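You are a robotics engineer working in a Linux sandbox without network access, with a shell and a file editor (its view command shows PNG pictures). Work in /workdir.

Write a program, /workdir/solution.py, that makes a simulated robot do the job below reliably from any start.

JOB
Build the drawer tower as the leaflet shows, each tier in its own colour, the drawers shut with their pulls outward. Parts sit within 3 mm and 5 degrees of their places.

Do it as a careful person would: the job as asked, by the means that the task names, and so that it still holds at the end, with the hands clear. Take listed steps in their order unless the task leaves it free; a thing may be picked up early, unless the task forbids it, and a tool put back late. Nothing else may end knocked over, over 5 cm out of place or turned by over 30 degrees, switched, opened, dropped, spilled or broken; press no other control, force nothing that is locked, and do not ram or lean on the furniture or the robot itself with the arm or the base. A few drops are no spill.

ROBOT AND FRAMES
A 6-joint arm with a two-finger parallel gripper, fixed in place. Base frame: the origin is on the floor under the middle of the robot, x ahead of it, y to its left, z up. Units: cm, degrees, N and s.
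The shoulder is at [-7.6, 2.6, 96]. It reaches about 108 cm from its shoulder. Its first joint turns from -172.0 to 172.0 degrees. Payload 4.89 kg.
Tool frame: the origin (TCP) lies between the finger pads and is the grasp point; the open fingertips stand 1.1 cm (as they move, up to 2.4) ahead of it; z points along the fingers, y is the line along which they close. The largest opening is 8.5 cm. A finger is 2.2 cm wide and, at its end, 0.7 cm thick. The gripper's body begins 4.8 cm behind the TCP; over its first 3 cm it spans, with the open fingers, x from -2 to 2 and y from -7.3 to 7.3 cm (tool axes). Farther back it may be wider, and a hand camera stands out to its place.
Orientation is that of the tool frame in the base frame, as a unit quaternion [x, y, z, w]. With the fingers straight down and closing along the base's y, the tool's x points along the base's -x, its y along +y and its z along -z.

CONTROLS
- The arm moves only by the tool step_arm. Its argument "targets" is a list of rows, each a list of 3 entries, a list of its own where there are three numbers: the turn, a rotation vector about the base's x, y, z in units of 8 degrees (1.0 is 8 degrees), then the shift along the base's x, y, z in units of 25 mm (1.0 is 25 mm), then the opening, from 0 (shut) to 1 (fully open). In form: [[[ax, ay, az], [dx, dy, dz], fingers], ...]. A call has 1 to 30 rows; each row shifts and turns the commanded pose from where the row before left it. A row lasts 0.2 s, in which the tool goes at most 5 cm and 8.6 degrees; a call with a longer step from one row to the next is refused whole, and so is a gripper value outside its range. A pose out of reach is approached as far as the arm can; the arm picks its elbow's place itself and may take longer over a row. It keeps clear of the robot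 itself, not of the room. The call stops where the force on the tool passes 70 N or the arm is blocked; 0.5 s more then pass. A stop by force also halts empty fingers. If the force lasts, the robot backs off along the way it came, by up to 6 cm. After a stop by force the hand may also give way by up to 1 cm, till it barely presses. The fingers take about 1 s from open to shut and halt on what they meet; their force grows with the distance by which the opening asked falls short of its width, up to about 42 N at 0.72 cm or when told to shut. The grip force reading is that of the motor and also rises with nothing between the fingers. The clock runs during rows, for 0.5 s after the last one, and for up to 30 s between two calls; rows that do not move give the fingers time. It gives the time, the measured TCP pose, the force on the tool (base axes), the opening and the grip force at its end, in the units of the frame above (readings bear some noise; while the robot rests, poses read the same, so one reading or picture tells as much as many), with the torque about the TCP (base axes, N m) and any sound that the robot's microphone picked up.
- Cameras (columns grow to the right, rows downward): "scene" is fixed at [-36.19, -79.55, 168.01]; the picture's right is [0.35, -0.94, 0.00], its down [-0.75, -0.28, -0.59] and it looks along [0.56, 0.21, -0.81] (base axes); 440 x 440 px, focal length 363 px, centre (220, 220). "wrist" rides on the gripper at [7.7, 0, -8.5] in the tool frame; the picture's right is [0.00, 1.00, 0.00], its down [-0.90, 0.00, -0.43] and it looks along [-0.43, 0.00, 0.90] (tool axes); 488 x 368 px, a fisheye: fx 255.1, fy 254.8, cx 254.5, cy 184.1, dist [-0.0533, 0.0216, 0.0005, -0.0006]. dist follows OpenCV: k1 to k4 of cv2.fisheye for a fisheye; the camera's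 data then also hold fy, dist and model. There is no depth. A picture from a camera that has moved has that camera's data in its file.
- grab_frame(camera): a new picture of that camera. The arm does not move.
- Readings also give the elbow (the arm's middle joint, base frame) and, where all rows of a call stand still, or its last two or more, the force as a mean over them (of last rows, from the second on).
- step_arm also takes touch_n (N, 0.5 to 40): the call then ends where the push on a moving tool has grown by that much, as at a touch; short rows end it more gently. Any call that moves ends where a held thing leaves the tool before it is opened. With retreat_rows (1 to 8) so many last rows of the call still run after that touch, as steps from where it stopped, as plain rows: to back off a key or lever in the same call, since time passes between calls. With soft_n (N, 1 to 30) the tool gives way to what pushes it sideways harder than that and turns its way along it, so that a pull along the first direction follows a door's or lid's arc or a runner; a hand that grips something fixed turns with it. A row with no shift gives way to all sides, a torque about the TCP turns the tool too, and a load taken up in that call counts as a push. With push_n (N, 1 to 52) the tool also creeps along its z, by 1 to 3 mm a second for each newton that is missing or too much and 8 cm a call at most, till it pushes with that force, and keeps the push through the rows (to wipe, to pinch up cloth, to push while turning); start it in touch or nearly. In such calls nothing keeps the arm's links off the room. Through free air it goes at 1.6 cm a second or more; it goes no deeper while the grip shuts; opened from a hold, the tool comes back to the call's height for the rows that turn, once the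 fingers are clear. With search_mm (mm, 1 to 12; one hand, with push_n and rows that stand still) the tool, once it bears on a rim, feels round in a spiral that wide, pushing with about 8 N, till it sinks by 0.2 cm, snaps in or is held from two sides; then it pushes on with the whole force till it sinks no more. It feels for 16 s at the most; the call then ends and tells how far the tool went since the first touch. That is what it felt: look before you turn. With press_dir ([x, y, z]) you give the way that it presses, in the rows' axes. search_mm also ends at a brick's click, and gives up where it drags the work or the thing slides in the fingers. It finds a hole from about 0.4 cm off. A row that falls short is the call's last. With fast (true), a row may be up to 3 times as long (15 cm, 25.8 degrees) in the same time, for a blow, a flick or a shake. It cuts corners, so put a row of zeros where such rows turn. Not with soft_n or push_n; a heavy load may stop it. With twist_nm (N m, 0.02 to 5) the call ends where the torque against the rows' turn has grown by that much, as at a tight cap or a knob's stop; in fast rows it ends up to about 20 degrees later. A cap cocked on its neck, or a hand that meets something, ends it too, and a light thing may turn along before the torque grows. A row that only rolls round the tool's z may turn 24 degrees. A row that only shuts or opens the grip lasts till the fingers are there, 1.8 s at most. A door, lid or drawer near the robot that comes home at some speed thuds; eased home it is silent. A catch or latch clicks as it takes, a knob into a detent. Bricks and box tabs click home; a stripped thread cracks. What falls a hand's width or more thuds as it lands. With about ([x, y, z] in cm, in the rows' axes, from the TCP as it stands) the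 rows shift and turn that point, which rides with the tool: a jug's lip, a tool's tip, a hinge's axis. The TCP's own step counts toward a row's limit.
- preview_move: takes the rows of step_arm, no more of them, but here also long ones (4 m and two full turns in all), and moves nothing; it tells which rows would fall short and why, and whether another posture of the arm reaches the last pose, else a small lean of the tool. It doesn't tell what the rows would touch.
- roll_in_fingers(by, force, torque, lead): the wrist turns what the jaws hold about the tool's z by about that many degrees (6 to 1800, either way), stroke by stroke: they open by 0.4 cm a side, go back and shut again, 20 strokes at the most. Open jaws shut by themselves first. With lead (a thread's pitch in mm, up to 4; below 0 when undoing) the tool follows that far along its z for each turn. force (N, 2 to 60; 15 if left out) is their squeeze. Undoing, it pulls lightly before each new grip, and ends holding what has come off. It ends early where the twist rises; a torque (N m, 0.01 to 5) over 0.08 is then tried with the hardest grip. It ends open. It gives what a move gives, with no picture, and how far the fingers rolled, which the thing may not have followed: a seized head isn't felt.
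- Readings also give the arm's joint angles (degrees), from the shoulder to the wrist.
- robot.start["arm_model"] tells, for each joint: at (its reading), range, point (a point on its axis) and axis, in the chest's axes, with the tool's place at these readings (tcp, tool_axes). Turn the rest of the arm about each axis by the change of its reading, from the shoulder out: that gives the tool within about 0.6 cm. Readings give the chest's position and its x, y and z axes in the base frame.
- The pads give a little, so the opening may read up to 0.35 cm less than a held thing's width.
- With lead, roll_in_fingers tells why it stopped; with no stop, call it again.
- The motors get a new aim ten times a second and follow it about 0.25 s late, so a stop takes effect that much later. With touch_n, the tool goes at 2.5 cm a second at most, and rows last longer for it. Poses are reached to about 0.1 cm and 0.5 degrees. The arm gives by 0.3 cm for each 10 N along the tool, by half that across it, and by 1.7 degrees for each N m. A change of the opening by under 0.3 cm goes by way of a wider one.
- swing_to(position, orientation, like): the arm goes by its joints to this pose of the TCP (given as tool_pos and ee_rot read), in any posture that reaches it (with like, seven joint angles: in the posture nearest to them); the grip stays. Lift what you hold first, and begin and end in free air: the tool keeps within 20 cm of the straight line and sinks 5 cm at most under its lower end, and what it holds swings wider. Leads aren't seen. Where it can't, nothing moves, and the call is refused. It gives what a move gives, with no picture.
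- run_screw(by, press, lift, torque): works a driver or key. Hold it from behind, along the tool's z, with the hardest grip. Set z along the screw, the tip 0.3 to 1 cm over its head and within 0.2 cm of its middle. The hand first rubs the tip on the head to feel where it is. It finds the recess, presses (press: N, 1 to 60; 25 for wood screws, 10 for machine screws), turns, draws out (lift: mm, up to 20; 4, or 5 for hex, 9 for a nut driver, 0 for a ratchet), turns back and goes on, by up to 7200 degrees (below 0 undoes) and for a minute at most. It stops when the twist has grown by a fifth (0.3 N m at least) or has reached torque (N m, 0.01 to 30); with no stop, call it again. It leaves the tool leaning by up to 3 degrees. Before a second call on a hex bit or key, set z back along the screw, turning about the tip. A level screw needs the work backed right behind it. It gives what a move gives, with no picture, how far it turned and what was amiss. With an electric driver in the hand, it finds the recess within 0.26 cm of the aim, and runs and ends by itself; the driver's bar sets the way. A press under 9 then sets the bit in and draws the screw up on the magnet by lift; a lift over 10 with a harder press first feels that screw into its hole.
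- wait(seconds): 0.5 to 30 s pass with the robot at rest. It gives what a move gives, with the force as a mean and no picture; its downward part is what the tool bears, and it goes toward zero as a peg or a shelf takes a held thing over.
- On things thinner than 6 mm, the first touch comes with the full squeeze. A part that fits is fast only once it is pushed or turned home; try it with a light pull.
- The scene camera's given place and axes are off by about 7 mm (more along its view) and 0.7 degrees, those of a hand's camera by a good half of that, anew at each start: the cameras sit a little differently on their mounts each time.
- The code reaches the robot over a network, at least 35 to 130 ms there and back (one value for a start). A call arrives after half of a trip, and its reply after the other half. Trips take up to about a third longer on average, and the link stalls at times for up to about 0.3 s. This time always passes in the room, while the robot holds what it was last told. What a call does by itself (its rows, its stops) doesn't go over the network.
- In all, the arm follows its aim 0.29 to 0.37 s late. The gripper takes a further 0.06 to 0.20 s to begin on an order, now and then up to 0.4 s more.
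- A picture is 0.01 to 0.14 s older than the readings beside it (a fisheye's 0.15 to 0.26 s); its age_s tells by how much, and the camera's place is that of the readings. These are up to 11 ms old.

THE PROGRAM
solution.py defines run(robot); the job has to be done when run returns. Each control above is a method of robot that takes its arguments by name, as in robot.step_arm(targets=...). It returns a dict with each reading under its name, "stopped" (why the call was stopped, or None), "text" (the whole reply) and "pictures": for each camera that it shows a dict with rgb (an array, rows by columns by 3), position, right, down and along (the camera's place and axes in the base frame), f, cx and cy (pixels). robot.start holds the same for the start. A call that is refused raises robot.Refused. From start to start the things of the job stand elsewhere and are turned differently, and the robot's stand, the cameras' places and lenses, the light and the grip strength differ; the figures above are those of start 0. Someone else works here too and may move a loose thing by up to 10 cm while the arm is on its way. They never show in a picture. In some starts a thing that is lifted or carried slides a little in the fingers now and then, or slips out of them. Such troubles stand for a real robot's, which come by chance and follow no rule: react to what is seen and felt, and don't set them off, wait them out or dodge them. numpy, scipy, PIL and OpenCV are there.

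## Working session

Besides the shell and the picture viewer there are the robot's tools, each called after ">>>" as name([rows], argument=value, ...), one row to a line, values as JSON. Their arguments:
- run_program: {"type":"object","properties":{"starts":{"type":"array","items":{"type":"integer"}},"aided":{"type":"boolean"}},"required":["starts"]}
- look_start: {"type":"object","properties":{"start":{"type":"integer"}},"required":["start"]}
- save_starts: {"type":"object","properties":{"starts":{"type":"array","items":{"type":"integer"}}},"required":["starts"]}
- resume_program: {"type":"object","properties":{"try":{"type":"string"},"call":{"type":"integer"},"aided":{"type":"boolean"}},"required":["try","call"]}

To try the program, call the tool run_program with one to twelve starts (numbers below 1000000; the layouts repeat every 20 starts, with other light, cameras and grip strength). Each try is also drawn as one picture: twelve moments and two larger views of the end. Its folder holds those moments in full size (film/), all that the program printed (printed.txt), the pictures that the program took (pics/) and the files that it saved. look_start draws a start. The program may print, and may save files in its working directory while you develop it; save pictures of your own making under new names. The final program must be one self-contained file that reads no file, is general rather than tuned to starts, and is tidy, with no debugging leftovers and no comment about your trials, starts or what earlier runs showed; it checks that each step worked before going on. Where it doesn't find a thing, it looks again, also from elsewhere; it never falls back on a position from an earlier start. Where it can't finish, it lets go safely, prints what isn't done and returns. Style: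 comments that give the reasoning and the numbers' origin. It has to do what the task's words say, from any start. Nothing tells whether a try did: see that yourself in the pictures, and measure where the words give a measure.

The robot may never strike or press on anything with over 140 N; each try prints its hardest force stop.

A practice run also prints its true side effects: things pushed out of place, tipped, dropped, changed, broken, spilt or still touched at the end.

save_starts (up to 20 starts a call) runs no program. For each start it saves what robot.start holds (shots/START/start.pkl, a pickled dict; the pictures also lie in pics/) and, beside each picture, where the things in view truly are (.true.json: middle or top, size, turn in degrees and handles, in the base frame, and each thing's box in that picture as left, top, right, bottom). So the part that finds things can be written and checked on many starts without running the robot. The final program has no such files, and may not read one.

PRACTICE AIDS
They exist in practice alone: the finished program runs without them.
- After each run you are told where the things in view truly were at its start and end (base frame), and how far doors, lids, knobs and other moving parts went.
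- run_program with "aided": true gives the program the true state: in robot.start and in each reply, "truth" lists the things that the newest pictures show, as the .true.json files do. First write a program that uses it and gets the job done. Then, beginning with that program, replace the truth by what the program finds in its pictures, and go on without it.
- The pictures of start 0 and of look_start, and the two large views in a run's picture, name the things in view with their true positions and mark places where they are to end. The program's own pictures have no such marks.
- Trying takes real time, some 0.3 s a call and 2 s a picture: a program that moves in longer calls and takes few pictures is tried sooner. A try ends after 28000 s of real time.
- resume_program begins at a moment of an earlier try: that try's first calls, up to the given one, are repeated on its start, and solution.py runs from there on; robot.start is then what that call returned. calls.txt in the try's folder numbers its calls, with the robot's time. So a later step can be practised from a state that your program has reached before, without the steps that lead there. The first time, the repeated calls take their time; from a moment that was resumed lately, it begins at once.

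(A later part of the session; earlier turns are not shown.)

```bash
cd /workdir && cat src/70_surveyor.py src/75_planner.py
```

```text
# ---------------------------------------------------------------------------
# Getting about and keeping track of the parts.
# ---------------------------------------------------------------------------

class Surveyor:
    def __init__(self, robot):
        self.robot, self.arm = robot, Arm(robot)
        self.kinematics, self.paths = self.arm.kinematics, Paths(self.arm.kinematics)
        self.leaflet, self.loose, self.built = None, [], []
        self.held = self.grip = None
        self.in_hand = self.as_taken = None     # the held part's pose in the tool frame, now and at first
        self.slid = False       # the held part has moved in the fingers
        self.vacated = []       # where parts stood before
        self.failed = []        # the grips that have come to nothing in the present step
        self.survey, self.surveyed, self.sweeps = [], [], 0

    def things(self, *but):
        return [part for part in [self.leaflet, *self.loose, *self.built] if part is not None and part not in but]

    @property
    def tower(self):
        return self.built[0].pose @ shift(z=-FEET)

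    @property
    def ahead(self):
        """The bearing of the leaflet; the kit is laid out to both sides of it."""
        return self.kinematics.polar(self.leaflet.middle)[1]

    def load(self):
        return None if self.held is None else carry_balls(self.in_hand, self.held.shape.balls)

    def way_to(self, goal):
        return self.paths.route(self.arm.pose, self.arm.joints, goal, self.arm.gap, self.things(), self.load())

    def go(self, goal, legs=None):
        arm = self.arm
        legs = legs or self.way_to(goal)
        if legs is None:
            raise Trouble("there is no clear way for the arm")
        if length(between(arm.aim, arm.pose)[:3]) > 0.6:
            arm.aim = arm.pose
        # Down among the parts, one may stand where it is not known, so the last stretch is felt for.
        guarded = len(legs) > 1 and self.paths.lowest(goal, arm.gap, self.load()) < self.paths.CRUISE
        arm.along(legs[:-1] if guarded else legs, rest=0 if guarded else 2)
        if guarded and not arm.line(goal, 0.5, rest=1, touch_n=8):
            raise Trouble("the hand met something on its way")

    def look(self):
        if self.held is not None:
            self.held.pose = self.arm.pose @ self.in_hand
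        return self.arm.look()

    def look_at(self, spot, distance, turns, lean=0):
        """A picture of the spot, from the first of these headings (from straight out) that can be had."""
        bearing = self.kinematics.polar(spot)[1]
        for more, heading in itertools.product((0, 15, -15, 30, -30, 45), turns):
            # The picture is clear of the fingers round a ray that is 11 degrees off the tool's z.
            camera = shift(*spot) @ pointing(bearing + heading, lean + more) @ turn(y=-11) @ shift(z=-distance)
            goal = camera @ turn(y=11) @ shift(-7.7, 0, 8.5)
            if self.paths.room(goal, self.arm.gap if self.held else WIDEST, self.things(), self.load()) > 1.5:
                legs = self.way_to(goal)
                if legs:
                    self.go(goal, legs)
                    if not self.held and self.arm.opening < WIDEST:
                        self.arm.set_fingers(WIDEST)
                    return [self.look()]
        return []

    def face_tower(self, height, aside=0):
        """A picture of the tower's front at this height."""
        spot = carry(self.tower, [0, -3, height])
        heading = wrap(yaw_of(self.tower) + 90 - self.kinematics.polar(spot)[1]) + aside
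        views = self.look_at(spot, 31 if self.held else 26, [heading, 0.5 * heading, 0], 30)
        if not views:
            raise Trouble("the tower's front cannot be looked at")
        return views

    # --- Finding ---

    def sweep(self):
        """Pictures along two arcs round the hub, each time from other places."""
        views, stagger = [], (0, 7, -5)[self.sweeps % 3]
        self.sweeps += 1
        for radius, height, lean, bearings in ((52, 103, 0, (30, 8, -14, -36)), (74, 97, 12, (-36, -14, 8, 30))):
            for bearing in np.add(bearings, self.ahead + stagger):
                # The first joint may not get that far, and the tower may stand in the way.
                for up, less in itertools.product((0, 6), (0, 4, 8, 12)):
                    goal = shift(*self.kinematics.spot(radius, bearing + less, height + up)) @ pointing(bearing, lean)
                    legs = self.way_to(goal) if self.paths.room(goal, WIDEST, self.things(), self.load()) > 2 else None
                    if legs:
                        self.go(goal, legs)
                        views.append(self.look())
                        break
        return views

    def whole_chart(self, views, cell):
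        return Chart(views, [self.kinematics.spot(r, self.ahead + b, 0) for r in (35, 110) for b in range(-55, 50, 5)], 2, cell)

    def missing(self, kind, colour, count):
        return count - sum((part.kind, part.colour) == (kind, colour) for part in [*self.things(), self.held] if part)

    def lacking(self):
        return [(kind, colour) for kind, colour, count in KIT if self.missing(kind, colour, count)]

    def rack_slots(self, kind):
        """The slots in which such parts stand or stood, and the next ones."""
        known = [part.pose for part in self.loose + self.vacated if part.kind == kind and in_rack(part)]
        slots = []
        for step, pose in itertools.product((0, 1, -1, 2, -2), known):
            slot = pose @ shift(step * RACKED[kind])
            if all(length((slot - other)[:3, 3]) > 1.5 for other in slots):
                slots.append(slot)
        return slots

    def find_missing(self, chart, kit=KIT):
        for kind, colour, count in kit:
            while self.missing(kind, colour, count):
                # Racked parts hide each other and look like a tray's rim, so the first one found gives the rack.
                poses = (kind in RACKED and self.rack_slots(kind)) or likely_places(kind, colour, chart)
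                found = confirm(kind, colour, 1 if kind in RACKED else self.missing(kind, colour, count),
                                poses, chart.views, self.things())
                self.loose += found
                if not found or kind not in RACKED:
                    break

    def calibrate_camera(self, views):
        """Seeing the same parts from all sides shows how the camera really sits on the hand."""
        calibrate(self.loose, views, (6, 5, 4, 3, 2), 2)
        target = min(self.loose, key=lambda part: abs(self.kinematics.polar(part.middle)[0] - 60))
        close = [view for distance, heading, lean in ((22, 0, 15), (27, -110, 0), (20, -60, -10), (20, 60, -10), (27, 110, 0))
                 for view in self.look_at(target.middle, distance, [heading, 0.7 * heading], lean)]
        calibrate(self.loose, views + close, (5, 4, 3, 2), 2)
        # The camera's height shows least well. But most of these parts lie on a tray, which ties it down.
        rise = TABLE + TRAY - np.median([underside(part) for part in self.loose if part.kind != "base"])
        self.arm.mount[:3, 3] += rise * views[0].given[2, :3]
        for part in self.loose:
            part.pose = levelled(part.at(shift(z=rise) @ part.pose))
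        calibrate(self.loose, views + close, (5, 4, 3, 2, 2), 1e-3)
        self.arm.agree_with_camera(views + close)
        log("mount", untwist(self.arm.mount), rise, self.arm.offset)
        return close

    def review(self, views):
        """Forget the loose parts that these fresh views should show but do not; returns them."""
        gone = []
        for part in self.loose:
            showing = [view for view in views if shown(part, view, self.things(part)) > 0.6
                       and length(part.middle - view.camera[:3, 3]) < 40]
            if showing and not self.refit(part, nearest_views(part, showing, 2)):
                gone.append(part)
        self.loose = [part for part in self.loose if part not in gone]
        self.vacated += gone
        return gone

    def look_around(self, spot):
        """Take stock anew near this spot; a part may have been moved by up to 10 cm."""
        spot = np.r_[spot[:2], TABLE + 2]
        views = [view for turns in ([-50, -25], [0], [50, 25]) for view in self.look_at(spot, 31, turns)]
        self.review(views)
        self.find_missing(Chart(views, spot, 22, 0.3))
        log("around", spot, len(views), "lacking", self.lacking())
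        return views

    def search(self):
        """Look for the missing parts: along the racks from near by, then over the whole table."""
        for kind in RACKED:
            slots = self.rack_slots(kind)
            if slots and any(lacked == kind for lacked, _ in self.lacking()):
                self.look_around(max((slot[:3, 3] for slot in slots[:6]), key=self.kinematics.polar))
        if self.lacking():
            views = self.sweep()
            self.review(views)
            self.find_missing(self.whole_chart(views, 0.35))
        log("search: lacking", self.lacking())

    def find_leaflet(self):
        """If the arm hides the leaflet from the scene camera, it turns aside."""
        hub, begin = shift(*self.kinematics.hub), self.arm.pose
        for angle in (0, 30, -15):
            if angle:
                self.arm.line(hub @ turn(z=angle) @ inverse(hub) @ begin, rest=2)
            self.leaflet = find_leaflet([self.arm.overview()], self.kinematics.hub)
            if self.leaflet:
                return
        raise Trouble("the leaflet was not found")

    def take_stock(self):
        if self.leaflet is None:
            self.find_leaflet()
        self.arm.unfold(self.ahead)
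        views, self.loose = self.sweep(), []
        self.find_missing(self.whole_chart(views, 0.5), KIT[:5])
        if len(self.loose) < 3:
            raise Trouble("too few of the large parts were found to check the camera by")
        close = self.calibrate_camera(views)
        for part in self.review(close):
            close += self.look_around(part.middle)
        self.survey = views + close
        self.find_missing(self.whole_chart(self.survey, 0.35))
        self.search()
        self.surveyed = [part.at(part.pose) for part in self.things()]

    # --- Measuring ---

    def refit(self, part, views, enough=BORNE_OUT):
        """Measure a resting part anew. False if it is no longer there."""
        trial, others = part.at(part.pose), self.things(part)
        fit([trial], views, others, resting_frame(trial), (0.5, 0.5, 0.02, 1e-3, 1e-3, 3), (0.6, 0.6, 0, 0, 0, 3))
        trial.facing = part.facing
        face_about(trial, views, others)
        score = judge(trial, views, others)
        log("  refit", views[-1].id, part, round(score, 2), round(trial.facing, 1), between(part.pose, trial.pose))
        if score > enough:
            part.pose, part.facing = trial.pose, trial.facing
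        return score > enough

    def measure_held(self):
        """Take a picture and see how the part lies in the fingers; returns the picture."""
        view, part, tool = self.look(), self.held, self.arm.pose
        pads = tool @ shift(z=tip_ahead(self.grip.width) - 1)
        if part.kind in RACKED:
            part.pose = tool @ self.as_taken
            self.slid = track_edgewise(part, view, grip_frame(part, pads))
        else:
            track_held(part, view, self.things(), grip_frame(part, pads))
        if support([part], [view], self.things()) < 0.35:
            raise Trouble(f"the {part} is not seen in the fingers")
        self.in_hand = inverse(tool) @ part.pose
        return view

    def measure_built(self, parts, riders, views):
        """Fit built parts as one; the riders are moved along with them."""
        trials = [part.at(part.pose) for part in parts]
        others = self.things(*parts) + ([self.held] if self.held else [])
        if track(trials, views, others) < 0.5:
            raise Trouble(f"the {parts[0]} is not seen where it was built")
        motion = trials[0].pose @ inverse(parts[0].pose)
        for part in {*parts, *riders}:
            part.pose = motion @ part.pose

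    def measure_tower(self, place, views):
        """Only the plates and sides of the place's own tier count: each joint has a little play."""
        floor = self.tower[2, 3] + FEET + (place[2, 3] - 0.5) // TIER * TIER
        self.measure_built([part for part in self.built if part.kind in ("base", "deck", "top", "side")
                            and -0.3 < part.pose[2, 3] - floor < TIER + 0.3], self.built, views)

    def datum(self, kind, place, views=None):
        """The tower's frame as the parts show it on which this one is seated."""
        if views:
            self.measure_tower(place, views)
        if kind != "divider":
            return self.tower
        inside = [part for part in self.built if part.kind in ("wide drawer", "divider")]
        if views:
            self.measure_built(inside, [], views)
        return inside[0].pose @ inverse(WIDE_PLACE)


# ---------------------------------------------------------------------------
# Choosing grips and places.
# ---------------------------------------------------------------------------

class Planner(Surveyor):
    def free_line(self, pose, way, gap, things, margin=0.15):
        """Is there room for the hand at the pose and on the straight way from it?"""
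        return all(self.paths.room(shift(*way * share) @ pose, gap, things, enough=margin) >= margin
                   for share in np.linspace(0, 1, int(length(way) / 1.2) + 2))

    def hover_over(self, part, grip):
        """The pose from which the part is looked at last: the fingertips are 3.5 cm above it."""
        grasp = part.pose @ grip.taking
        top = carry(part.pose, part.shape.corners)[:, 2].max()
        return shift(z=top + 3.5 - carry(grasp, [0, 0, tip_ahead(grip.width)])[2]) @ grasp

    def can_take(self, part, grip, things):
        grasp = part.pose @ grip.taking
        if self.kinematics.joints(grasp) is None:
            return False
        hover = self.hover_over(part, grip)
        return (self.paths.room(hover, max(grip.open, PEEP), things) > 1.0
                and self.free_line(grasp, hover[:3, 3] - grasp[:3, 3], grip.open, things, margin=0.3)
                and self.paths.room(grasp, grip.open, [part]) > 0.1)

    def can_lower(self, part, grip, goal, things):
        return self.free_line(goal @ grip.tool, np.array([0, 0, 7.0]), grip.width + LET_GO, things)

    def left_out(self, grip, goal, things):
        """How far a drawer must still stand out when the hand lets go; None if it would tip out then."""
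        for out in (2.8, 3.3, 3.8):
            if self.free_line(goal @ shift(y=-out) @ grip.tool, -8 * goal[:3, 1], grip.width + LET_GO, things, 0.3):
                return out
        return None

    def can_build(self, part, grip, goal, things):
        if part.kind == "small drawer":     # held across its front end, with the camera looking at the tower
            return (grip.width > 5 and grip.tool[1, 0] < 0 and grip.tool[1, 3] < -2
                    and self.left_out(grip, goal, things) is not None)
        return self.can_lower(part, grip, goal, things)

    def way_round(self, part, grip, goal, can_put, things):
        """The goal, or one alike, at which the part can be put with this grip; None if there is none."""
        ways = [way for way in (goal @ turn(z=yaw) for yaw in ALIKE.get(part.kind, [0]))
                if self.kinematics.joints(way @ grip.tool) is not None and can_put(part, grip, way, things)]
        # The wrist nearest to its middle has the camera on the robot's side.
        return min(ways, key=lambda way: abs(self.kinematics.joints(way @ grip.tool)[5]), default=None)

    def plan(self, parts, goal, can_put, but=(), also=()):
        """The best of the parts, a grip that serves both to take it and to put it at the goal, and that goal."""
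        options = [(grip.cost + 1.5 * self.failed.count(grip) + self.kinematics.polar(part.middle)[0] / 100, part, grip)
                   for part in parts for grip in grips_for(part.kind)]
        for _, part, grip in sorted(options, key=lambda option: option[0]):
            if self.kinematics.joints(part.pose @ grip.taking) is not None:
                things = [*self.things(part, *but), *also]
                way = self.way_round(part, grip, goal, can_put, things)
                if way is not None and self.can_take(part, grip, things):
                    return part, grip, way
        return None

    def open_places(self, part, cost_of, widest=180):
        """Poses in which the part would stand on a bare surface, clear of everything, cheapest first.

        They face the robot to within `widest` degrees. About 63 cm off the hub, the arm has most choice.
        """
        others = self.things(part)
        depth = bare_spots(self.survey, self.kinematics.spot(65, self.ahead, 0), 50, self.surveyed, [*self.vacated, part])
        radius, bearing, askew = (axis.ravel() for axis in np.meshgrid(
            np.arange(48, 86, 1.5), self.ahead + np.arange(-42, 42, 1.2), np.arange(-widest, widest + 1, 15)))
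        low, high = part.shape.low, part.shape.high
        outline = (np.linspace(low[0], high[0], 8)[:, None] + 1j * np.linspace(low[1], high[1], 6)).ravel()
        middles = complex(*self.kinematics.hub[:2]) + radius * np.exp(1j * np.radians(bearing))
        yaws = bearing - 90 + askew
        points = middles[:, None] + outline * np.exp(1j * np.radians(yaws))[:, None]
        margin = depth(np.dstack([points.real, points.imag])).min(1)
        costs = (cost_of(np.c_[middles.real, middles.imag]) + np.abs(radius - 63) / 4 + np.abs(askew) / 12
                 - 1.5 * np.minimum(margin, 3))
        left = margin > 0.4
        while left.any():
            best = np.where(left, costs, np.inf).argmin()
            pose = shift(middles[best].real, middles[best].imag, TABLE) @ turn(z=yaws[best])
            balls = carry_balls(pose, part.shape.balls)
            left[best] = False
            if clearance(balls, others) > 1.5 and clearance(balls, [self.leaflet], 10) >= 10:
                log("place", left.sum(), round(costs[best], 1), radius[best], round(bearing[best]), askew[best], round(margin[best], 1))
                yield shift(z=TABLE - underside(part.at(pose))) @ pose
                left &= (np.abs(middles - middles[best]) > 2.5) | (np.abs(askew - askew[best]) > 15)

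    def resting_places(self, part):
        """Places to stand a part aside: its rack, or near where it is but not near the tower, where it is hard to take."""
        if part.kind in RACKED:
            return [old.pose for old in self.vacated[::-1] if old.kind == part.kind and in_rack(old)
                    and not any(clash(old, thing, 0.3) for thing in self.things(part))]

        def cost_of(spots):
            apart = np.minimum(25, np.linalg.norm(spots - self.tower[:2, 3], axis=1)) if self.built else 0
            return np.linalg.norm(spots - part.middle[:2], axis=1) / 12 - apart / 2
        return itertools.islice(self.open_places(part, cost_of), 60)

    def tower_sites(self, base):
        """Places for the base: facing the robot, near where it lies and far from the parts that come last."""
        late = np.array([part.middle[:2] for part in self.loose if part.kind in ("small drawer", "cup")]).reshape(-1, 2)
        sides = sorted((part for part in self.loose if (part.kind, part.colour) == STEPS[1][:2]),
                       key=lambda part: self.kinematics.polar(part.middle))

        def cost_of(spots):
            return (np.maximum(0, 22 - np.linalg.norm(spots[:, None] - late, axis=2)).sum(1) / 4
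                    + np.maximum(0, np.linalg.norm(spots - base.middle[:2], axis=1) - 15) / 2)

        sites = list(itertools.islice(self.open_places(base, cost_of, 30), 40))
        # The first sides stand at the rack's far end, where few grips reach. Those grips must serve here too.
        yield from (site for site in sites if all(
            self.plan([side], site @ shift(z=-FEET) @ place, self.can_build, [base, *sides[:i]], [base.at(site)])
            for i, side in enumerate(sides) for _, _, place in STEPS[1:3]))
        yield from sites
```

```bash
cd /workdir && cat src/80_builder.py src/90_run.py dev/hook.py src/05_log.py
```

```text
# ---------------------------------------------------------------------------
# Handling the parts.
# ---------------------------------------------------------------------------

class Builder(Planner):
    def pick(self, part, grip):
        arm = self.arm
        # A part that has been found at the same place again and again is there, even if it shows poorly from close by.
        expected, enough = part.pose, max(0.42, BORNE_OUT - 0.06 * len(self.failed))
        self.failed.append(grip)
        arm.set_fingers(max(grip.open, PEEP))
        self.go(self.hover_over(part, grip))
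        if not self.refit(part, [self.look()], enough) or abs(between(expected, part.pose)[5]) > 10:
            raise Trouble(f"the {part} does not stand as it was last seen")
        arm.set_fingers(grip.open)
        above = shift(z=-2.5) @ self.hover_over(part, grip)
        arm.line(above, rest=1)
        arm.settle(above, within=0.1)
        way = between(arm.pose, part.pose @ grip.taking)[2]
        if not arm.line(shift(z=way) @ arm.aim, stride=0.5, rest=1, touch_n=5):
            arm.line(shift(z=5) @ arm.aim)
            raise Trouble(f"the fingers met something on their way down to the {part}")
        self.close_on(part, grip)
        self.failed.clear()
        self.loose.remove(part)
        self.vacated.append(part.at(part.pose))
        arm.line(shift(z=LIFT[part.kind]) @ arm.aim, stride=1.0, rest=2)
        log("  lifted", arm.gap, arm.force, arm.reply["time"])
        self.measure_held()

    def close_on(self, part, grip, tipped=True):
        """The fingers centre the part and square it to themselves; in their own plane it stays as it was."""
        arm = self.arm
        off = untwist(inverse(arm.pose) @ part.pose @ (grip.taking if tipped else grip.tool))
        arm.set_fingers(0)
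        arm.follow([], 2)
        log("  gripped", arm.gap, arm.reply["finger_force"], arm.force, off)
        if abs(arm.gap - grip.width) > min(0.4, grip.width / 2):
            arm.set_fingers(grip.open)
            raise Trouble(f"the fingers did not close on the {part}")
        self.in_hand = self.as_taken = twist(off * (1, 0, 1, 0, 1, 0)) @ inverse(grip.tool)
        self.held, self.grip, arm.holding = part, grip, grip.width

    def release(self):
        arm, part = self.arm, self.held
        part.pose = arm.pose @ self.in_hand
        self.held = None
        arm.set_fingers(self.grip.width + LET_GO)
        arm.follow([], 1)
        return part

    def rise_from(self, part):
        """Straight up out of the part, to where it can be seen between the fingers."""
        arm = self.arm
        arm.line(shift(z=between(arm.pose, self.hover_over(part, self.grip))[2] + 1) @ arm.aim, stride=1.0)
        arm.set_fingers(WIDEST if self.paths.room(arm.pose, WIDEST, self.things()) > 0.8 else arm.opening)
        arm.follow([], 1)
        return self.look()

    def lower(self, depth, force):
        """Down by up to this much. True if the push has grown by `force` before that."""
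        return not self.arm.line(shift(z=-depth) @ self.arm.aim, stride=0.2 if depth < 2.5 else 0.35, touch_n=force)

    def set_down(self, goal):
        """Put the held part on the table or a tray, by feel."""
        self.go(shift(z=3) @ goal @ inverse(self.in_hand))
        self.measure_held()
        self.arm.line(shift(z=TRAY + 0.7) @ goal @ inverse(self.in_hand), stride=0.5, touch_n=4)
        self.lower(TRAY + 1.5, 2.5)
        part = self.release()
        part.pose = levelled(part.at(shift(*part.pose[:3, 3]) @ turn(z=yaw_of(part.pose))))
        self.loose.append(part)
        if not self.refit(part, [self.rise_from(part)]):
            raise Trouble(f"the {part} does not stand where it was put")

    # --- From above ---

    def sight(self, place):
        """Bring the held part near its place and measure both in one picture, so that the camera's errors cancel."""
        kind = self.held.kind
        # A side would come within 1 mm of the back wall, so it keeps outboard while it is below its top.
        outboard = shift(0.6 * np.sign(place[0, 3]) if kind == "side" else 0)
        over = shift(z=LEAD_IN[kind] + 1.5) @ self.datum(kind, place) @ outboard @ place @ inverse(self.in_hand)
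        # A plate would hide the tower, so it is held to the side that is away from the camera.
        hovers = [shift(*over[:2, 0] * -back, 1.5) @ over for back in (9, 6) if kind in ("deck", "top")]
        self.go(next((hover for hover in hovers if self.way_to(hover)), over))
        goal = self.datum(kind, place, [self.measure_held()]) @ place
        if hovers:
            self.arm.line(shift(z=LEAD_IN[kind] + 3) @ goal @ inverse(self.in_hand), stride=2.0, rest=2)
            self.measure_held()
        return goal

    def square_up(self, goal):
        """Stand a side that has slid on its tabs, just beside their slots, and grip it anew."""
        arm, part, beside = self.arm, self.held, goal @ shift(0, 0.7, LEAD_IN["side"])
        arm.line(shift(z=0.7) @ beside @ inverse(self.in_hand), stride=0.3, rest=1, touch_n=3)
        if self.lower(1.8, 2.5):
            standing = untwist(inverse(beside) @ arm.pose @ self.in_hand)
            log("  stood", standing)
            part.pose = beside @ shift(y=standing[1])
            arm.set_fingers(self.grip.width + 0.5)      # so little that it cannot fall over
            arm.line(part.pose @ self.grip.tool, stride=0.3, rest=2, touch_n=4)
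            self.close_on(part, self.grip, tipped=False)
        arm.line(shift(z=0.6) @ arm.aim, stride=0.5, rest=2)
        self.measure_held()

    def feel_in(self, goal):
        """Lower the held part to this pose. If it meets something on the way, raise it again and say False."""
        arm, kind = self.arm, self.held.kind
        # The wide drawer comes down 7 mm ahead of the back wall, and is slid back just above the floor.
        back = 0.7 * goal[:3, 1] * (kind == "wide drawer")
        ready = shift(*-back) @ shift(z=LEAD_IN[kind] + 0.3) @ goal @ inverse(self.in_hand)
        if arm.line(ready, stride=0.5, rest=1, touch_n=4):
            arm.settle(ready)
            if not back.any():
                self.lower(LEAD_IN[kind] + 1.1, 4)
            elif not self.lower(LEAD_IN[kind] - 0.3, 2):
                arm.line(shift(*back) @ arm.aim, stride=0.15, rest=1, touch_n=2)
                self.lower(1.2, 3)
        error = untwist(inverse(goal) @ arm.pose @ self.in_hand)
        log("  seat", error, arm.gap)
        if error[2] < LEAD_IN[kind] / 2:
            return True
        arm.line(shift(z=max(0, between(arm.pose, ready)[2]) + 0.7) @ arm.aim, stride=0.5, rest=2)
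        self.measure_held()
        return False

    def insert(self, approach):
        """Put the held part into the pose that `approach` brings it over, and let go. The tabs' chamfers
        catch an error of 1.5 mm, so where it does not go in, places that far around are tried."""
        for radius, angles in ((0.15, (90, 270, 0, 180)), (0.2, (45, 225, 135, 315)), (0.32, range(0, 360, 45))):
            goal = approach()
            asides = [radius * turn(z=angle)[:2, 0] for angle in angles]
            if self.held.kind == "wide drawer":     # only its width is tight
                asides = [aside for aside in asides if abs(aside[0]) > 0.1]
            for count, aside in enumerate([(0, 0), (0, 0), *asides]):
                if self.held.kind == "side" and (count == 2 or self.slid and count == 0):
                    self.square_up(goal)
                if self.feel_in(goal @ shift(*aside)):
                    part = self.release()
                    part.pose = goal
                    return part
        raise Trouble(f"the {self.held} does not go in")

    def seat(self, place):
        part = self.insert(lambda: self.sight(place))
        part.place = place
        self.built.append(part)
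        self.check_built(part, [self.rise_from(part)])

    def lay_down(self, goal):
        def approach():
            self.go(shift(z=LEAD_IN[self.held.kind] + 1.5) @ goal @ inverse(self.in_hand))
            self.measure_held()
            return goal

        if self.held.kind not in RACKED:
            return self.set_down(goal)
        self.loose.append(self.insert(approach))
        self.rise_from(self.loose[-1])

    # --- From the front ---

    def slide_in(self, place):
        """Put the held drawer most of the way into its opening, let go, and push it shut."""
        arm = self.arm
        out = self.left_out(self.grip, self.tower @ place, self.things()) or 3.8
        # Right before the tower the hand hides it, so it is measured from farther off.
        self.measure_tower(place, self.face_tower(place[2, 3] + 2))
        goal, way = self.tower @ place, self.tower[:3, 1]
        self.go(goal @ shift(0, -11, 0.22) @ inverse(self.in_hand))
        # 0.24 cm up is about midway between floor and ceiling. If it catches, it has more likely sagged than risen.
        for aside, up in ((0, 0.24), (0, 0.4), (0.12, 0.28), (-0.12, 0.28), (0, 0.1), (0, 0.55)):
            self.measure_held()
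            ready = goal @ shift(aside, -10.3, up) @ inverse(self.in_hand)
            arm.line(ready, stride=0.5, rest=1)
            arm.settle(ready, upright=0.06)
            inside = (arm.line(shift(*way * 1.9) @ arm.aim, stride=0.15, touch_n=2.5)
                      and arm.line(shift(*way * (8.4 - out)) @ arm.aim, stride=0.4, touch_n=2.5))
            error = untwist(inverse(goal) @ arm.pose @ self.in_hand)
            log("  slid", inside, error, arm.force)
            if error[1] > -4.1:     # its weight now rests on the deck
                break
            arm.line(shift(*way * -(11 + error[1])) @ arm.aim, stride=0.5, rest=2)
        else:
            raise Trouble(f"the {self.held} catches on the tower")
        arm.line(shift(z=-0.15) @ arm.aim)
        part = self.release()
        part.pose, part.place = goal @ shift(y=error[1]), place
        self.built.append(part)
        arm.line(shift(*way * -4.5) @ arm.aim, stride=1.0)
        self.shut(part)
        self.check_built(part, self.face_tower(place[2, 3] + 2))

    def shut(self, drawer):
        """Push on the drawer's pull with the shut fingers until it is home."""
        arm, goal, way = self.arm, self.tower @ drawer.place, self.tower[:3, 1]
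        out = -untwist(inverse(goal) @ drawer.pose)[1]
        # The front edge of the fingertips passes 0.4 cm under the pull, which ends 5.97 cm from the middle.
        home = goal @ shift(0, -5.97 + 0.1, 1.88) @ pointing(90, 20) @ shift(1.1, 0, -tip_ahead(0))
        before = shift(*way * -(out + 1.2)) @ home
        if length(between(arm.pose, before)[:3]) > 7:
            self.go(shift(*way * -3) @ before)
        arm.set_fingers(0)
        arm.line(before, stride=1.5, rest=1)
        arm.line(shift(*way * -0.6) @ home, stride=0.4, rest=1, touch_n=3)
        arm.line(shift(*way * (between(arm.pose, home)[:3] @ way)) @ arm.aim, stride=0.1, rest=1, touch_n=2)
        short = between(arm.pose, home)[:3] @ way
        log("  pushed", (arm.stopped or "")[:30], round(short, 2), arm.force)
        drawer.pose = goal @ shift(y=-max(0, short))
        arm.line(shift(*way * -3) @ arm.aim, stride=1.0)

    # --- Checking ---

    def measure_error(self, part, views):
        """How far a built part is off its place (shift and turn), or None if it is not seen there."""
        goal, others = self.datum(part.kind, part.place, views) @ part.place, self.things(part)
        trial = part.at(part.pose)
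        fit([trial], views, others, trial.pose, (0.3, 0.3, 0.1, 1, 1, 2), (0.3, 0.6, 0, 0, 0, 1.5))
        error, score = untwist(inverse(goal) @ trial.pose), support([trial], views, others)
        log("  check", views[0].id, part, round(score, 2), error)
        if score > 0.45 and "drawer" in part.kind:
            part.pose = goal @ twist(error * (1, 1, 0, 0, 0, 1))
        return error if score > 0.45 else None

    def check_built(self, part, views):
        """A part that two looks do not show in its place counts as loose again. Drawers may still stand out."""
        for second in (False, True):
            error = self.measure_error(part, self.face_tower(part.place[2, 3] + 2, 25) + views if second else views)
            if error is not None and (np.abs(error) < (0.3, 5 if "drawer" in part.kind else 0.3, 0.3, 4, 4, 4)).all():
                return
        self.built.remove(part)
        if error is not None:
            part.pose = self.datum(part.kind, part.place) @ part.place @ twist(error)
            self.loose.append(part)
        raise Trouble(f"the {part} is not in its place")

    def inspect(self):
        """Work on the tower may have jarred a drawer, so see that all are shut."""
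        for tier in range(3):
            drawers = [part for part in self.built if "drawer" in part.kind and abs(part.place[2, 3] - floor_of(tier)) < 1]
            for attempt in range(4):
                views = self.face_tower(floor_of(tier) + 2, (0, 25, -25, 0)[attempt])
                errors = [self.measure_error(part, views) for part in drawers]
                # Drawers are pushed to 1 mm, and within 3 mm they count as shut.
                ajar = [part for part, error in zip(drawers, errors) if error is None or error[1] < -0.17]
                if not ajar:
                    break
                for part in ajar:
                    self.shut(part)
            else:
                raise Trouble(f"the {ajar[0]} is not seen to be shut")

    # --- The steps ---

    def site_base(self, base):
        for site in self.tower_sites(base):
            plan = self.plan([base], site, self.can_lower)
            if plan:
                self.pick(*plan[:2])
                self.set_down(site)
                self.loose.remove(base)
                base.place = STEPS[0][2]
                self.built.append(base)
                return
        raise Trouble("there is no free place for the base")

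    def restage(self, parts, goal):
        """No grip serves both ends, so first stand the part in the open, turned to suit."""
        for spot in self.resting_places(parts[0]):
            if self.plan([parts[0].at(spot)], goal, self.can_build, but=parts[:1]):
                plan = self.plan(parts, spot, self.can_lower)
                if plan:
                    self.pick(*plan[:2])
                    return self.lay_down(plan[2])
        raise Trouble(f"the {parts[0]} cannot be reached")

    def add(self, kind, colour, place):
        parts = [part for part in self.loose if (part.kind, part.colour) == (kind, colour)]
        if not parts:
            raise Trouble(f"no {colour} {kind} was found")
        if kind == "base":
            return self.site_base(parts[0])
        goal = self.datum(kind, place) @ place
        plan = self.plan(parts, goal, self.can_build)
        if plan is None:
            return self.restage(parts, goal)
        part, grip, way = plan
        log("plan", part, round(grip.cost, 1), self.kinematics.joints(part.pose @ grip.taking), self.kinematics.joints(way @ grip.tool))
        self.pick(part, grip)
        (self.slide_in if kind == "small drawer" else self.seat)(place @ inverse(goal) @ way)

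    # --- When something has gone wrong ---

    def put_aside(self):
        """Put the held part back into its rack, or down in the open, so that it can be taken anew."""
        for spot in self.resting_places(self.held):
            way = self.way_round(self.held, self.grip, spot, self.can_lower, self.things())
            if way is not None:
                return self.lay_down(way)
        raise Trouble(f"there is nowhere to put the {self.held}")

    def recover(self):
        """Empty the hand and find out anew how things stand."""
        arm, spot = self.arm, self.arm.pose[:3, 3]
        if not arm.holding:
            self.held = None
        if self.paths.room(arm.pose, arm.gap, self.things(), self.load(), arm.joints) < 1:
            arm.line(shift(z=4) @ arm.pose, stride=0.5, touch_n=8)
        if self.held:
            self.put_aside()
        if len(self.built) == 1:    # someone may have moved the bare base
            base = self.built[0]
            if not self.refit(base, self.look_at(base.middle, 26, [0, 30, -30])):
                self.vacated.append(self.built.pop())
                self.look_around(base.middle)
        self.look_around(spot)
        self.search()

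    def persist(self, action, mend):
        """Carry out the action; after trouble, mend things and try again."""
        for attempt in range(TRIES):
            try:
                if attempt:
                    mend()
                return action()
            except (Trouble, self.robot.Refused) as trouble:
                print(f"Trouble: {trouble}.")
                log("TROUBLE", trouble, "call", self.robot.n, self.arm.reply["time"])
                note(self, "t%02d%d.st" % (len(self.built), attempt))
        raise Trouble(f"{TRIES} tries in a row failed")

    def build(self):
        if not self.surveyed:
            self.persist(self.take_stock, lambda: None)
        for _ in range(3 * len(STEPS)):     # a part may have to be stood aside first
            if len(self.built) == len(STEPS):
                note(self, "s18.st")
                return self.persist(self.inspect, lambda: None)
            log("STEP", len(self.built), STEPS[len(self.built)][:2], self.arm.reply["time"], "call", self.robot.n)
            note(self, "s%02d.st" % len(self.built))
            self.persist(lambda: self.add(*STEPS[len(self.built)]), self.recover)
        raise Trouble("the work does not get on")

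    def withdraw(self):
        """Lay down what is still held, and take the hand away."""
        arm = self.arm
        if arm.holding:
            spot = next(self.resting_places(self.held), None)
            if spot is not None:
                self.go(shift(*(spot - arm.pose @ self.in_hand)[:2, 3]) @ arm.pose)
            self.lower(arm.pose[2, 3] - TABLE, 3)
            self.release()
            arm.line(shift(z=8) @ arm.aim, stride=1.0)
        self.held = None
        if self.leaflet:
            self.go(shift(*self.kinematics.spot(48, self.ahead, 108)) @ pointing(self.ahead))


TRIES = 7


def run(robot):
    builder = Builder(robot)
    try:
        builder.build()
        print("The tower is built and its drawers are shut.")
    except Trouble as trouble:
        undone = [f"{colour} {kind}" for kind, colour, _ in STEPS[len(builder.built):]]
        print(f"Stopped: {trouble}. Not done: {', '.join(undone) or 'shutting the drawers'}.")
    try:
        builder.withdraw()
    except (Trouble, robot.Refused) as trouble:
        print(f"The hand could not be taken away: {trouble}.")


import pickle, os, time as _time
np.set_printoptions(precision=2,suppress=True,linewidth=170)
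_look=Builder.look; _n=[0]
def _l(self):
    v=_look(self); _n[0]+=1
    pickle.dump((v.lens,v.tool,self.arm.gap,self.arm.mount.copy(),[(p.kind,p.colour,p.pose) for p in self.things()+([self.held] if self.held else [])],self.robot.__dict__.get('truth'),self.held is not None and (self.grip.width,self.grip.tool)),open('v%03d.pk'%_n[0],'wb')); v.id=_n[0]
    return v
Builder.look=_l
class Counted:
    def __init__(s,r,n=0): s.r=r; s.n=n; s.start=r.start; s.Refused=r.Refused
    def __getattr__(s,k):
        f=getattr(s.r,k)
        def g(**a):
            s.n+=1; r=f(**a)
            if k=='grab_frame': s.truth=r.get('truth')
            return r
        return g
class _P(pickle.Pickler):
    def persistent_id(s,o):
        if isinstance(o,Counted): return 'robot'
        if isinstance(o,Shape): return [k for k,v in SHAPES.items() if v is o][0]
        if isinstance(o,type) and o.__name__ in globals() and globals()[o.__name__] is o: return 'class '+o.__name__
        if isinstance(o,np.ndarray) and o.dtype==np.float32 and o.ndim==3: return 'image'
def save_state(b,name):
    _P(open(name,'wb')).dump((b,_n[0],b.robot.n))
def load_state(name,robot):
    r=Counted(robot)
    class U(pickle.Unpickler):
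        def persistent_load(s,k):
            return r if k=='robot' else None if k=='image' else globals()[k[6:]] if k.startswith('class ') else SHAPES[k]
    b,_n[0],r.n=U(open(name,'rb')).load()
    for v in b.survey: v.image=View(v.lens,v.mount).image
    b.failed=[]
    b.__dict__.pop('views',None); b.__dict__.setdefault('sweeps',1); b.__dict__.setdefault('slid',False); b.__dict__.setdefault('grip',None); b.__dict__.setdefault('failed',[]); b.__dict__.setdefault('as_taken',b.in_hand)
    return b
def note(b,name): save_state(b,name)
RESUME=None
_run=run
def run(robot):
    global Builder
    if RESUME:
        b=load_state(RESUME,robot); real=Builder
        def once(r):
            global Builder
            Builder=real
            if os.path.basename(RESUME)[0]=='t':
                try: b.recover()
                except Trouble as t: print('recover:',t); log('TROUBLE in recover',t)
            return b
        Builder=once; _run(b.robot)
    else: _run(Counted(robot))
def log(*a):
    print(*a, file=open("log.txt", "a"))
```

```bash
cd /workdir && cat dev/edgewise.py dev/t34.py dev/t33.py dev/lib.py dev/off.py
```

```text
def search_edgewise(part, view, frame, pivot_sigma):
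    """A side or divider in the fingers is seen edge-on, and only its short cross edges tell how it lies in
    its own plane. Try all slides and pivots on them; returns the best as a twist in `frame`."""
    edges, reach = Edges(view, [part], []), 50
    cross = np.abs(edges.gather(lambda p: p.shape.along)[:, 0]) > 0.5
    line = edges.gather(lambda p: p.shape.line)[cross]
    _, first, member = np.unique(line, return_index=True, return_inverse=True)
    pool = (member == np.arange(len(first))[:, None]) / np.bincount(member)[:, None]
    change = (pool @ edges.profiles(reach)[cross]).astype(np.float32)
    # Shadows change the colour slowly, edges abruptly.
    sharp = np.maximum(0, change - 0.8 * cv2.blur(change, (13, 1)))
    worth = sharp / (sharp + 0.008) * np.where(edges.gather(lambda p: p.shape.outer)[cross][first], 1, 0.6)[:, None]
    uv, normal = pool @ edges.uv[cross], edges.normal[cross][first]
    # Up to each of its two ends, the part has its own colour.
    rays = uv[:, None] + normal[:, None] * (np.arange(-2 * reach, 2 * reach + 1) / 2)[:, None]
    foreign = ~colour_masks(view.colours(rays))[part.colour]
    for end, inward in ((uv[:, 1].argmin(), 1), (uv[:, 1].argmax(), -1)):
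        way = int(np.sign(normal[end, 1])) * inward
        ahead = np.mean([np.roll(foreign[end], -way * step) for step in range(3, 12)], 0)
        worth[end] = 1.5 * worth[end] - 1.5 * ahead
    aside, down, pivot = (a.reshape(-1, 1) for a in np.meshgrid(
        np.arange(-0.3, 0.31, 0.05), np.arange(-2.2, 2.2, 0.05), np.linspace(-3, 3, 41) * pivot_sigma))
    local = carry(inverse(frame), pool @ edges.points[cross])
    flat = (local[:, 0] + 1j * local[:, 2]) * np.exp(-1j * np.radians(pivot)) + aside - 1j * down
    moved = np.dstack([flat.real, np.broadcast_to(local[:, 1], flat.shape), flat.imag]).reshape(-1, 3)
    ways = ((view.project(carry(frame, moved))[0].reshape(*flat.shape, 2) - uv) * normal).sum(2)
    scores = worth[np.arange(len(uv)), np.round(2 * (ways + reach)).astype(int).clip(0, 4 * reach)].sum(1, keepdims=True)
    scores = scores - 0.15 * ((aside / 0.1) ** 2 + (pivot / pivot_sigma) ** 2) - 0.15 * np.abs(down) - 0.6 * np.maximum(0, -down)
    best = scores.argmax()
    search_edgewise.info = len(uv), scores.max()
    return np.array([aside[best, 0], 0, -down[best, 0], 0, pivot[best, 0], 0])
exec(open('/workdir/dev/lib.py').read())
def log(*a): print(*a,'| lever %.1f'%lever)
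import re
for r in sys.argv[1].split(','):
    ref=None
    for l in open('runs/%s/log.txt'%r):
        if 'gripped' in l: ref=None
        m=re.match(r'  (?:held|edgewise) (\d+) \w+ (side|divider)',l)
        if not m: continue
        i=int(m[1]); f='runs/%s/v%03d.pk'%(r,i); v=loadv(f); p=Part(*pickle.load(open(f,'rb'))[4][-1])
        if ref is None: ref=inverse(v.tool)@p.pose; cnt=0
        cnt+=1
        if cnt>2: continue
        p.pose=v.tool@ref; fr=grip_frame(p,v.tool@shift(z=1.4)); lever=carry(inverse(fr),p.middle)[0]
        t=time.time(); track_edgewise(p,v,fr)
print(time.time()-t)
exec(open('/workdir/dev/lib.py').read())
ims=[]
for a in sys.argv[1:]:
    r,ids=a.split(':')
    for i in ids.split(','):
        f='runs/%s/v%03d.pk'%(r,int(i)); v=loadv(f); p=Part(*pickle.load(open(f,'rb'))[4][-1])
        im=cv2.resize(v.lens['rgb'][...,::-1],None,fx=3,fy=3,interpolation=cv2.INTER_CUBIC)
        e=Edges(v,[p],[]); cross=np.abs(e.gather(lambda p:p.shape.along)[:,0])>.5
        for u in e.uv[cross]: y=int((u[1]+.5)*3); cv2.line(im,(810,y),(830,y),(0,255,0),1)
        im=im[60*3:345*3,225*3:285*3].copy(); cv2.putText(im,r[-2:]+':'+i,(3,14),0,.5,(0,255,255),1); ims.append(im)
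grid(ims,len(ims))
import os; os.environ['OMP_NUM_THREADS']='1'; os.environ['OPENBLAS_NUM_THREADS']='1'
import pickle,glob,json,time,sys
for _f in sorted(glob.glob('/workdir/src/*.py')): exec(compile(open(_f).read(),_f,'exec'))
np.set_printoptions(precision=2,suppress=True,linewidth=170)
def tp(r):
    T=shift(*r['tool_pos']); T[:3,:3]=Rotation.from_quat(r['ee_rot']).as_matrix(); return T
def loadv(f,mount=None):
    d=pickle.load(open(f,'rb'))
    if isinstance(d,dict): v=View(d['pictures']['wrist'],np.eye(4) if mount is None else mount,tp(d))
    else: v=View(d[0],d[3] if mount is None else mount,d[1],d[2])
    v.id=f[-6:-3]; v.name=f.split('/')[-1].split('.')[0]; return v
def ray(v,u,w):
    c=v.lens; K=np.array([[c['f'],0,c['cx']],[0,c['fy'],c['cy']],[0,0,1]])
    x=cv2.fisheye.undistortPoints(np.array([[[u,w]]],float),K,np.array(c['dist']))[0,0]; r=v.camera[:3,:3]@[x[0],x[1],1]; return v.camera[:3,3],r/length(r)
def tri(rs):
    A=sum(np.eye(3)-np.outer(r,r) for o,r in rs); b=sum((np.eye(3)-np.outer(r,r))@o for o,r in rs); return np.linalg.solve(A,b)
def overlay(v,parts,sc=2,others=(),hand=False):
    im=cv2.resize(v.lens['rgb'][...,::-1],None,fx=sc,fy=sc,interpolation=cv2.INTER_CUBIC)
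    for p in parts:
        e=Edges(v,[p],[q for q in [*parts,*others] if q is not p])
        if e.count:
            way,w=e.residuals(2)
            for u,ww in zip(e.uv,w/e.weight.clip(.01)): cv2.circle(im,tuple(np.round(((u+.5)*sc-.5)*16).astype(int)),12,(0,255,0) if ww>.5 else (0,200,255),-1,cv2.LINE_AA,4)
    if hand:
        for lo,hi in v.hand-[[[-.12],[.12]]]:
            uv,ok=v.project(carry(v.tool,np.array(list(itertools.product(*zip(lo,hi))))))
            cv2.polylines(im,[cv2.convexHull((uv*sc).astype(np.int32))],True,(0,0,255),1)
    cv2.putText(im,getattr(v,'name',''),(3,14),0,.5,(0,255,255),1)
    return im
def grid(ims,cols,out='/workdir/v/a.png'):
    ims=list(ims)
    while len(ims)%cols: ims.append(np.zeros_like(ims[0]))
    cv2.imwrite(out,np.vstack([np.hstack(ims[i:i+cols]) for i in range(0,len(ims),cols)]))
# offline access to saved states
exec(open('/workdir/dev/lib.py').read())
exec(open('/workdir/dev/hook.py').read().replace('Builder.look=_l',''))
def log(*a): print(*a)
class R0:
    start=None; Refused=Exception
def state(f): return load_state(f,R0())
def topmap(b,cell=.25,z=TABLE):
    k=b.kinematics; mid=k.polar(b.leaflet.middle)[1]
    ch=Chart(b.survey,k.spot(70,mid,0),55,cell)
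    size=ch.xy.shape[:2]; pts=np.c_[ch.xy.reshape(-1,2),np.full(np.prod(size),z)]
    tot=np.zeros(size+(3,)); W=np.zeros(size)
    for v,free in zip(ch.views,ch.free):
        uv,ins=v.project(pts); uv=uv.reshape(*size,2).astype(np.float32); seen=ins.reshape(size)*cv2.remap(free,uv,None,cv2.INTER_NEAREST)
        r=pts-v.camera[:3,3]; w=seen*(30*r[:,2]/(r**2).sum(1)).reshape(size)**8
        tot+=w[...,None]*v.colours(uv); W+=w
    im=(tot/(W[...,None]+1e-12)*255).clip(0,255).astype(np.uint8)[...,::-1].copy()
    def px(p): return tuple(np.round((np.asarray(p)[:2]-ch.xy[0,0])/cell).astype(int)[::-1].tolist())
    return im,px,ch
def outline(im,px,p,col):
    c=carry(p.pose,p.shape.corners); cv2.polylines(im,[cv2.convexHull(np.array([px(q) for q in c]))],True,col,1)
```

```bash
cd /workdir && python dev/t34.py 028_start0,028_start14,028_start3 2>&1 | tail -70; python dev/t33.py 028_start0:32,33,34,36,37,38 028_start3:51,52,84
```

```text
  edgewise 019 pink side 8 5.6 [-0.03 -0.05  0.  ]  | lever 0.4
  edgewise 020 pink side 8 5.5 [0.   0.35 0.  ] MOVED | lever 0.4
  edgewise 024 pink side 8 5.2 [ 0.1   0.05 -0.31]  | lever 0.5
  edgewise 025 pink side 8 6.0 [0.03 0.   0.  ]  | lever 0.5
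  edgewise 032 yellow divider 3 6.0 [-0.1   0.05  0.66]  | lever -0.1
  edgewise 033 yellow divider 3 3.9 [-0.13  0.05  0.44]  | lever -0.1
  edgewise 036 yellow divider 3 5.8 [-0.07  0.05  0.64]  | lever -0.1
  edgewise 037 yellow divider 3 4.3 [-0.1   0.05  0.21]  | lever -0.1
  edgewise 047 white side 8 5.8 [ 0.   -0.1   0.42]  | lever 0.0
  edgewise 048 white side 8 6.0 [-0.03 -0.15 -0.42]  | lever 0.0
  edgewise 051 white side 8 6.4 [ 0.   -0.1  -0.47]  | lever 0.2
  edgewise 052 white side 8 5.5 [ 0.03 -0.05 -0.47]  | lever 0.2
  edgewise 060 blue side 8 5.3 [ 0.07  0.05 -0.66]  | lever 0.1
  edgewise 061 blue side 8 5.5 [-0.07 -0.1  -0.66]  | lever 0.1
  edgewise 064 blue side 8 5.5 [ 0.   -0.1  -0.21]  | lever -0.0
  edgewise 065 blue side 8 5.7 [-0.07 -0.1  -0.62]  | lever -0.0
  edgewise 019 pink side 8 4.5 [ 0.03  0.   -0.6 ]  | lever 0.0
  edgewise 020 pink side 8 4.7 [ 0.07 -0.1  -0.6 ]  | lever 0.0
  edgewise 024 pink side 8 4.3 [-0.13 -0.15 -0.63]  | lever 0.0
  edgewise 025 pink side 8 4.8 [ 0.07  0.   -0.63]  | lever 0.0
  edgewise 033 yellow divider 3 5.9 [0.1  0.05 0.22]  | lever -0.1
  edgewise 034 yellow divider 3 3.6 [0.17 0.55 0.45] MOVED | lever -0.1
  edgewise 037 yellow divider 3 5.1 [0.13 0.   0.68]  | lever 0.1
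  edgewise 038 yellow divider 3 3.6 [0.1  0.05 0.23]  | lever 0.1
  edgewise 046 white side 8 5.0 [ 0.03 -0.15 -0.21]  | lever -0.1
  edgewise 047 white side 8 4.2 [-0.07 -0.2  -0.42]  | lever -0.1
  edgewise 050 white side 8 4.7 [ 0.   -0.15 -0.64]  | lever 0.1
  edgewise 051 white side 8 4.2 [ 0.1  -0.05 -0.43]  | lever 0.1
  edgewise 059 blue side 8 4.7 [0.   0.05 0.44]  | lever -0.1
  edgewise 060 blue side 8 4.9 [-0.03  0.55 -0.88] MOVED | lever -0.1
  edgewise 063 blue side 8 4.5 [0.2  0.7  0.21] MOVED | lever 0.1
  edgewise 064 blue side 8 4.9 [0.   0.25 0.21] MOVED | lever 0.1
  edgewise 019 pink side 8 5.7 [ 0.07 -0.05  0.  ]  | lever -3.3
  edgewise 020 pink side 8 5.4 [-0.13 -0.05 -2.56] MOVED | lever -3.3
  edgewise 030 pink side 8 5.4 [ 0.1  -0.15  0.  ]  | lever 0.6
  edgewise 031 pink side 8 6.6 [ 0.   -0.15  0.  ]  | lever 0.6
  edgewise 041 yellow divider 3 5.2 [0.17 0.05 0.  ]  | lever 0.0
  edgewise 042 yellow divider 3 4.0 [0.17 0.05 0.  ]  | lever 0.0
  edgewise 051 yellow divider 3 3.9 [ 0.37 -0.2   0.62]  | lever 2.1
  edgewise 052 yellow divider 3 2.9 [ 0.  -0.1  0. ]  | lever 2.1
  edgewise 084 yellow divider 3 3.5 [ 0.4  -0.2   0.27]  | lever 0.3
  edgewise 085 yellow divider 3 2.9 [-0.13  0.35 -0.53] MOVED | lever 0.3
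  edgewise 127 yellow divider 3 2.5 [-0.03  1.35 -0.27] MOVED | lever 0.3
  edgewise 128 yellow divider 3 2.0 [-0.13  1.3   0.8 ] MOVED | lever 0.3
  edgewise 147 yellow divider 3 2.2 [-0.17  1.25 -0.52] MOVED | lever 0.3
  edgewise 148 yellow divider 3 1.8 [-0.1   1.3  -1.04] MOVED | lever 0.3
0.043834686279296875
```

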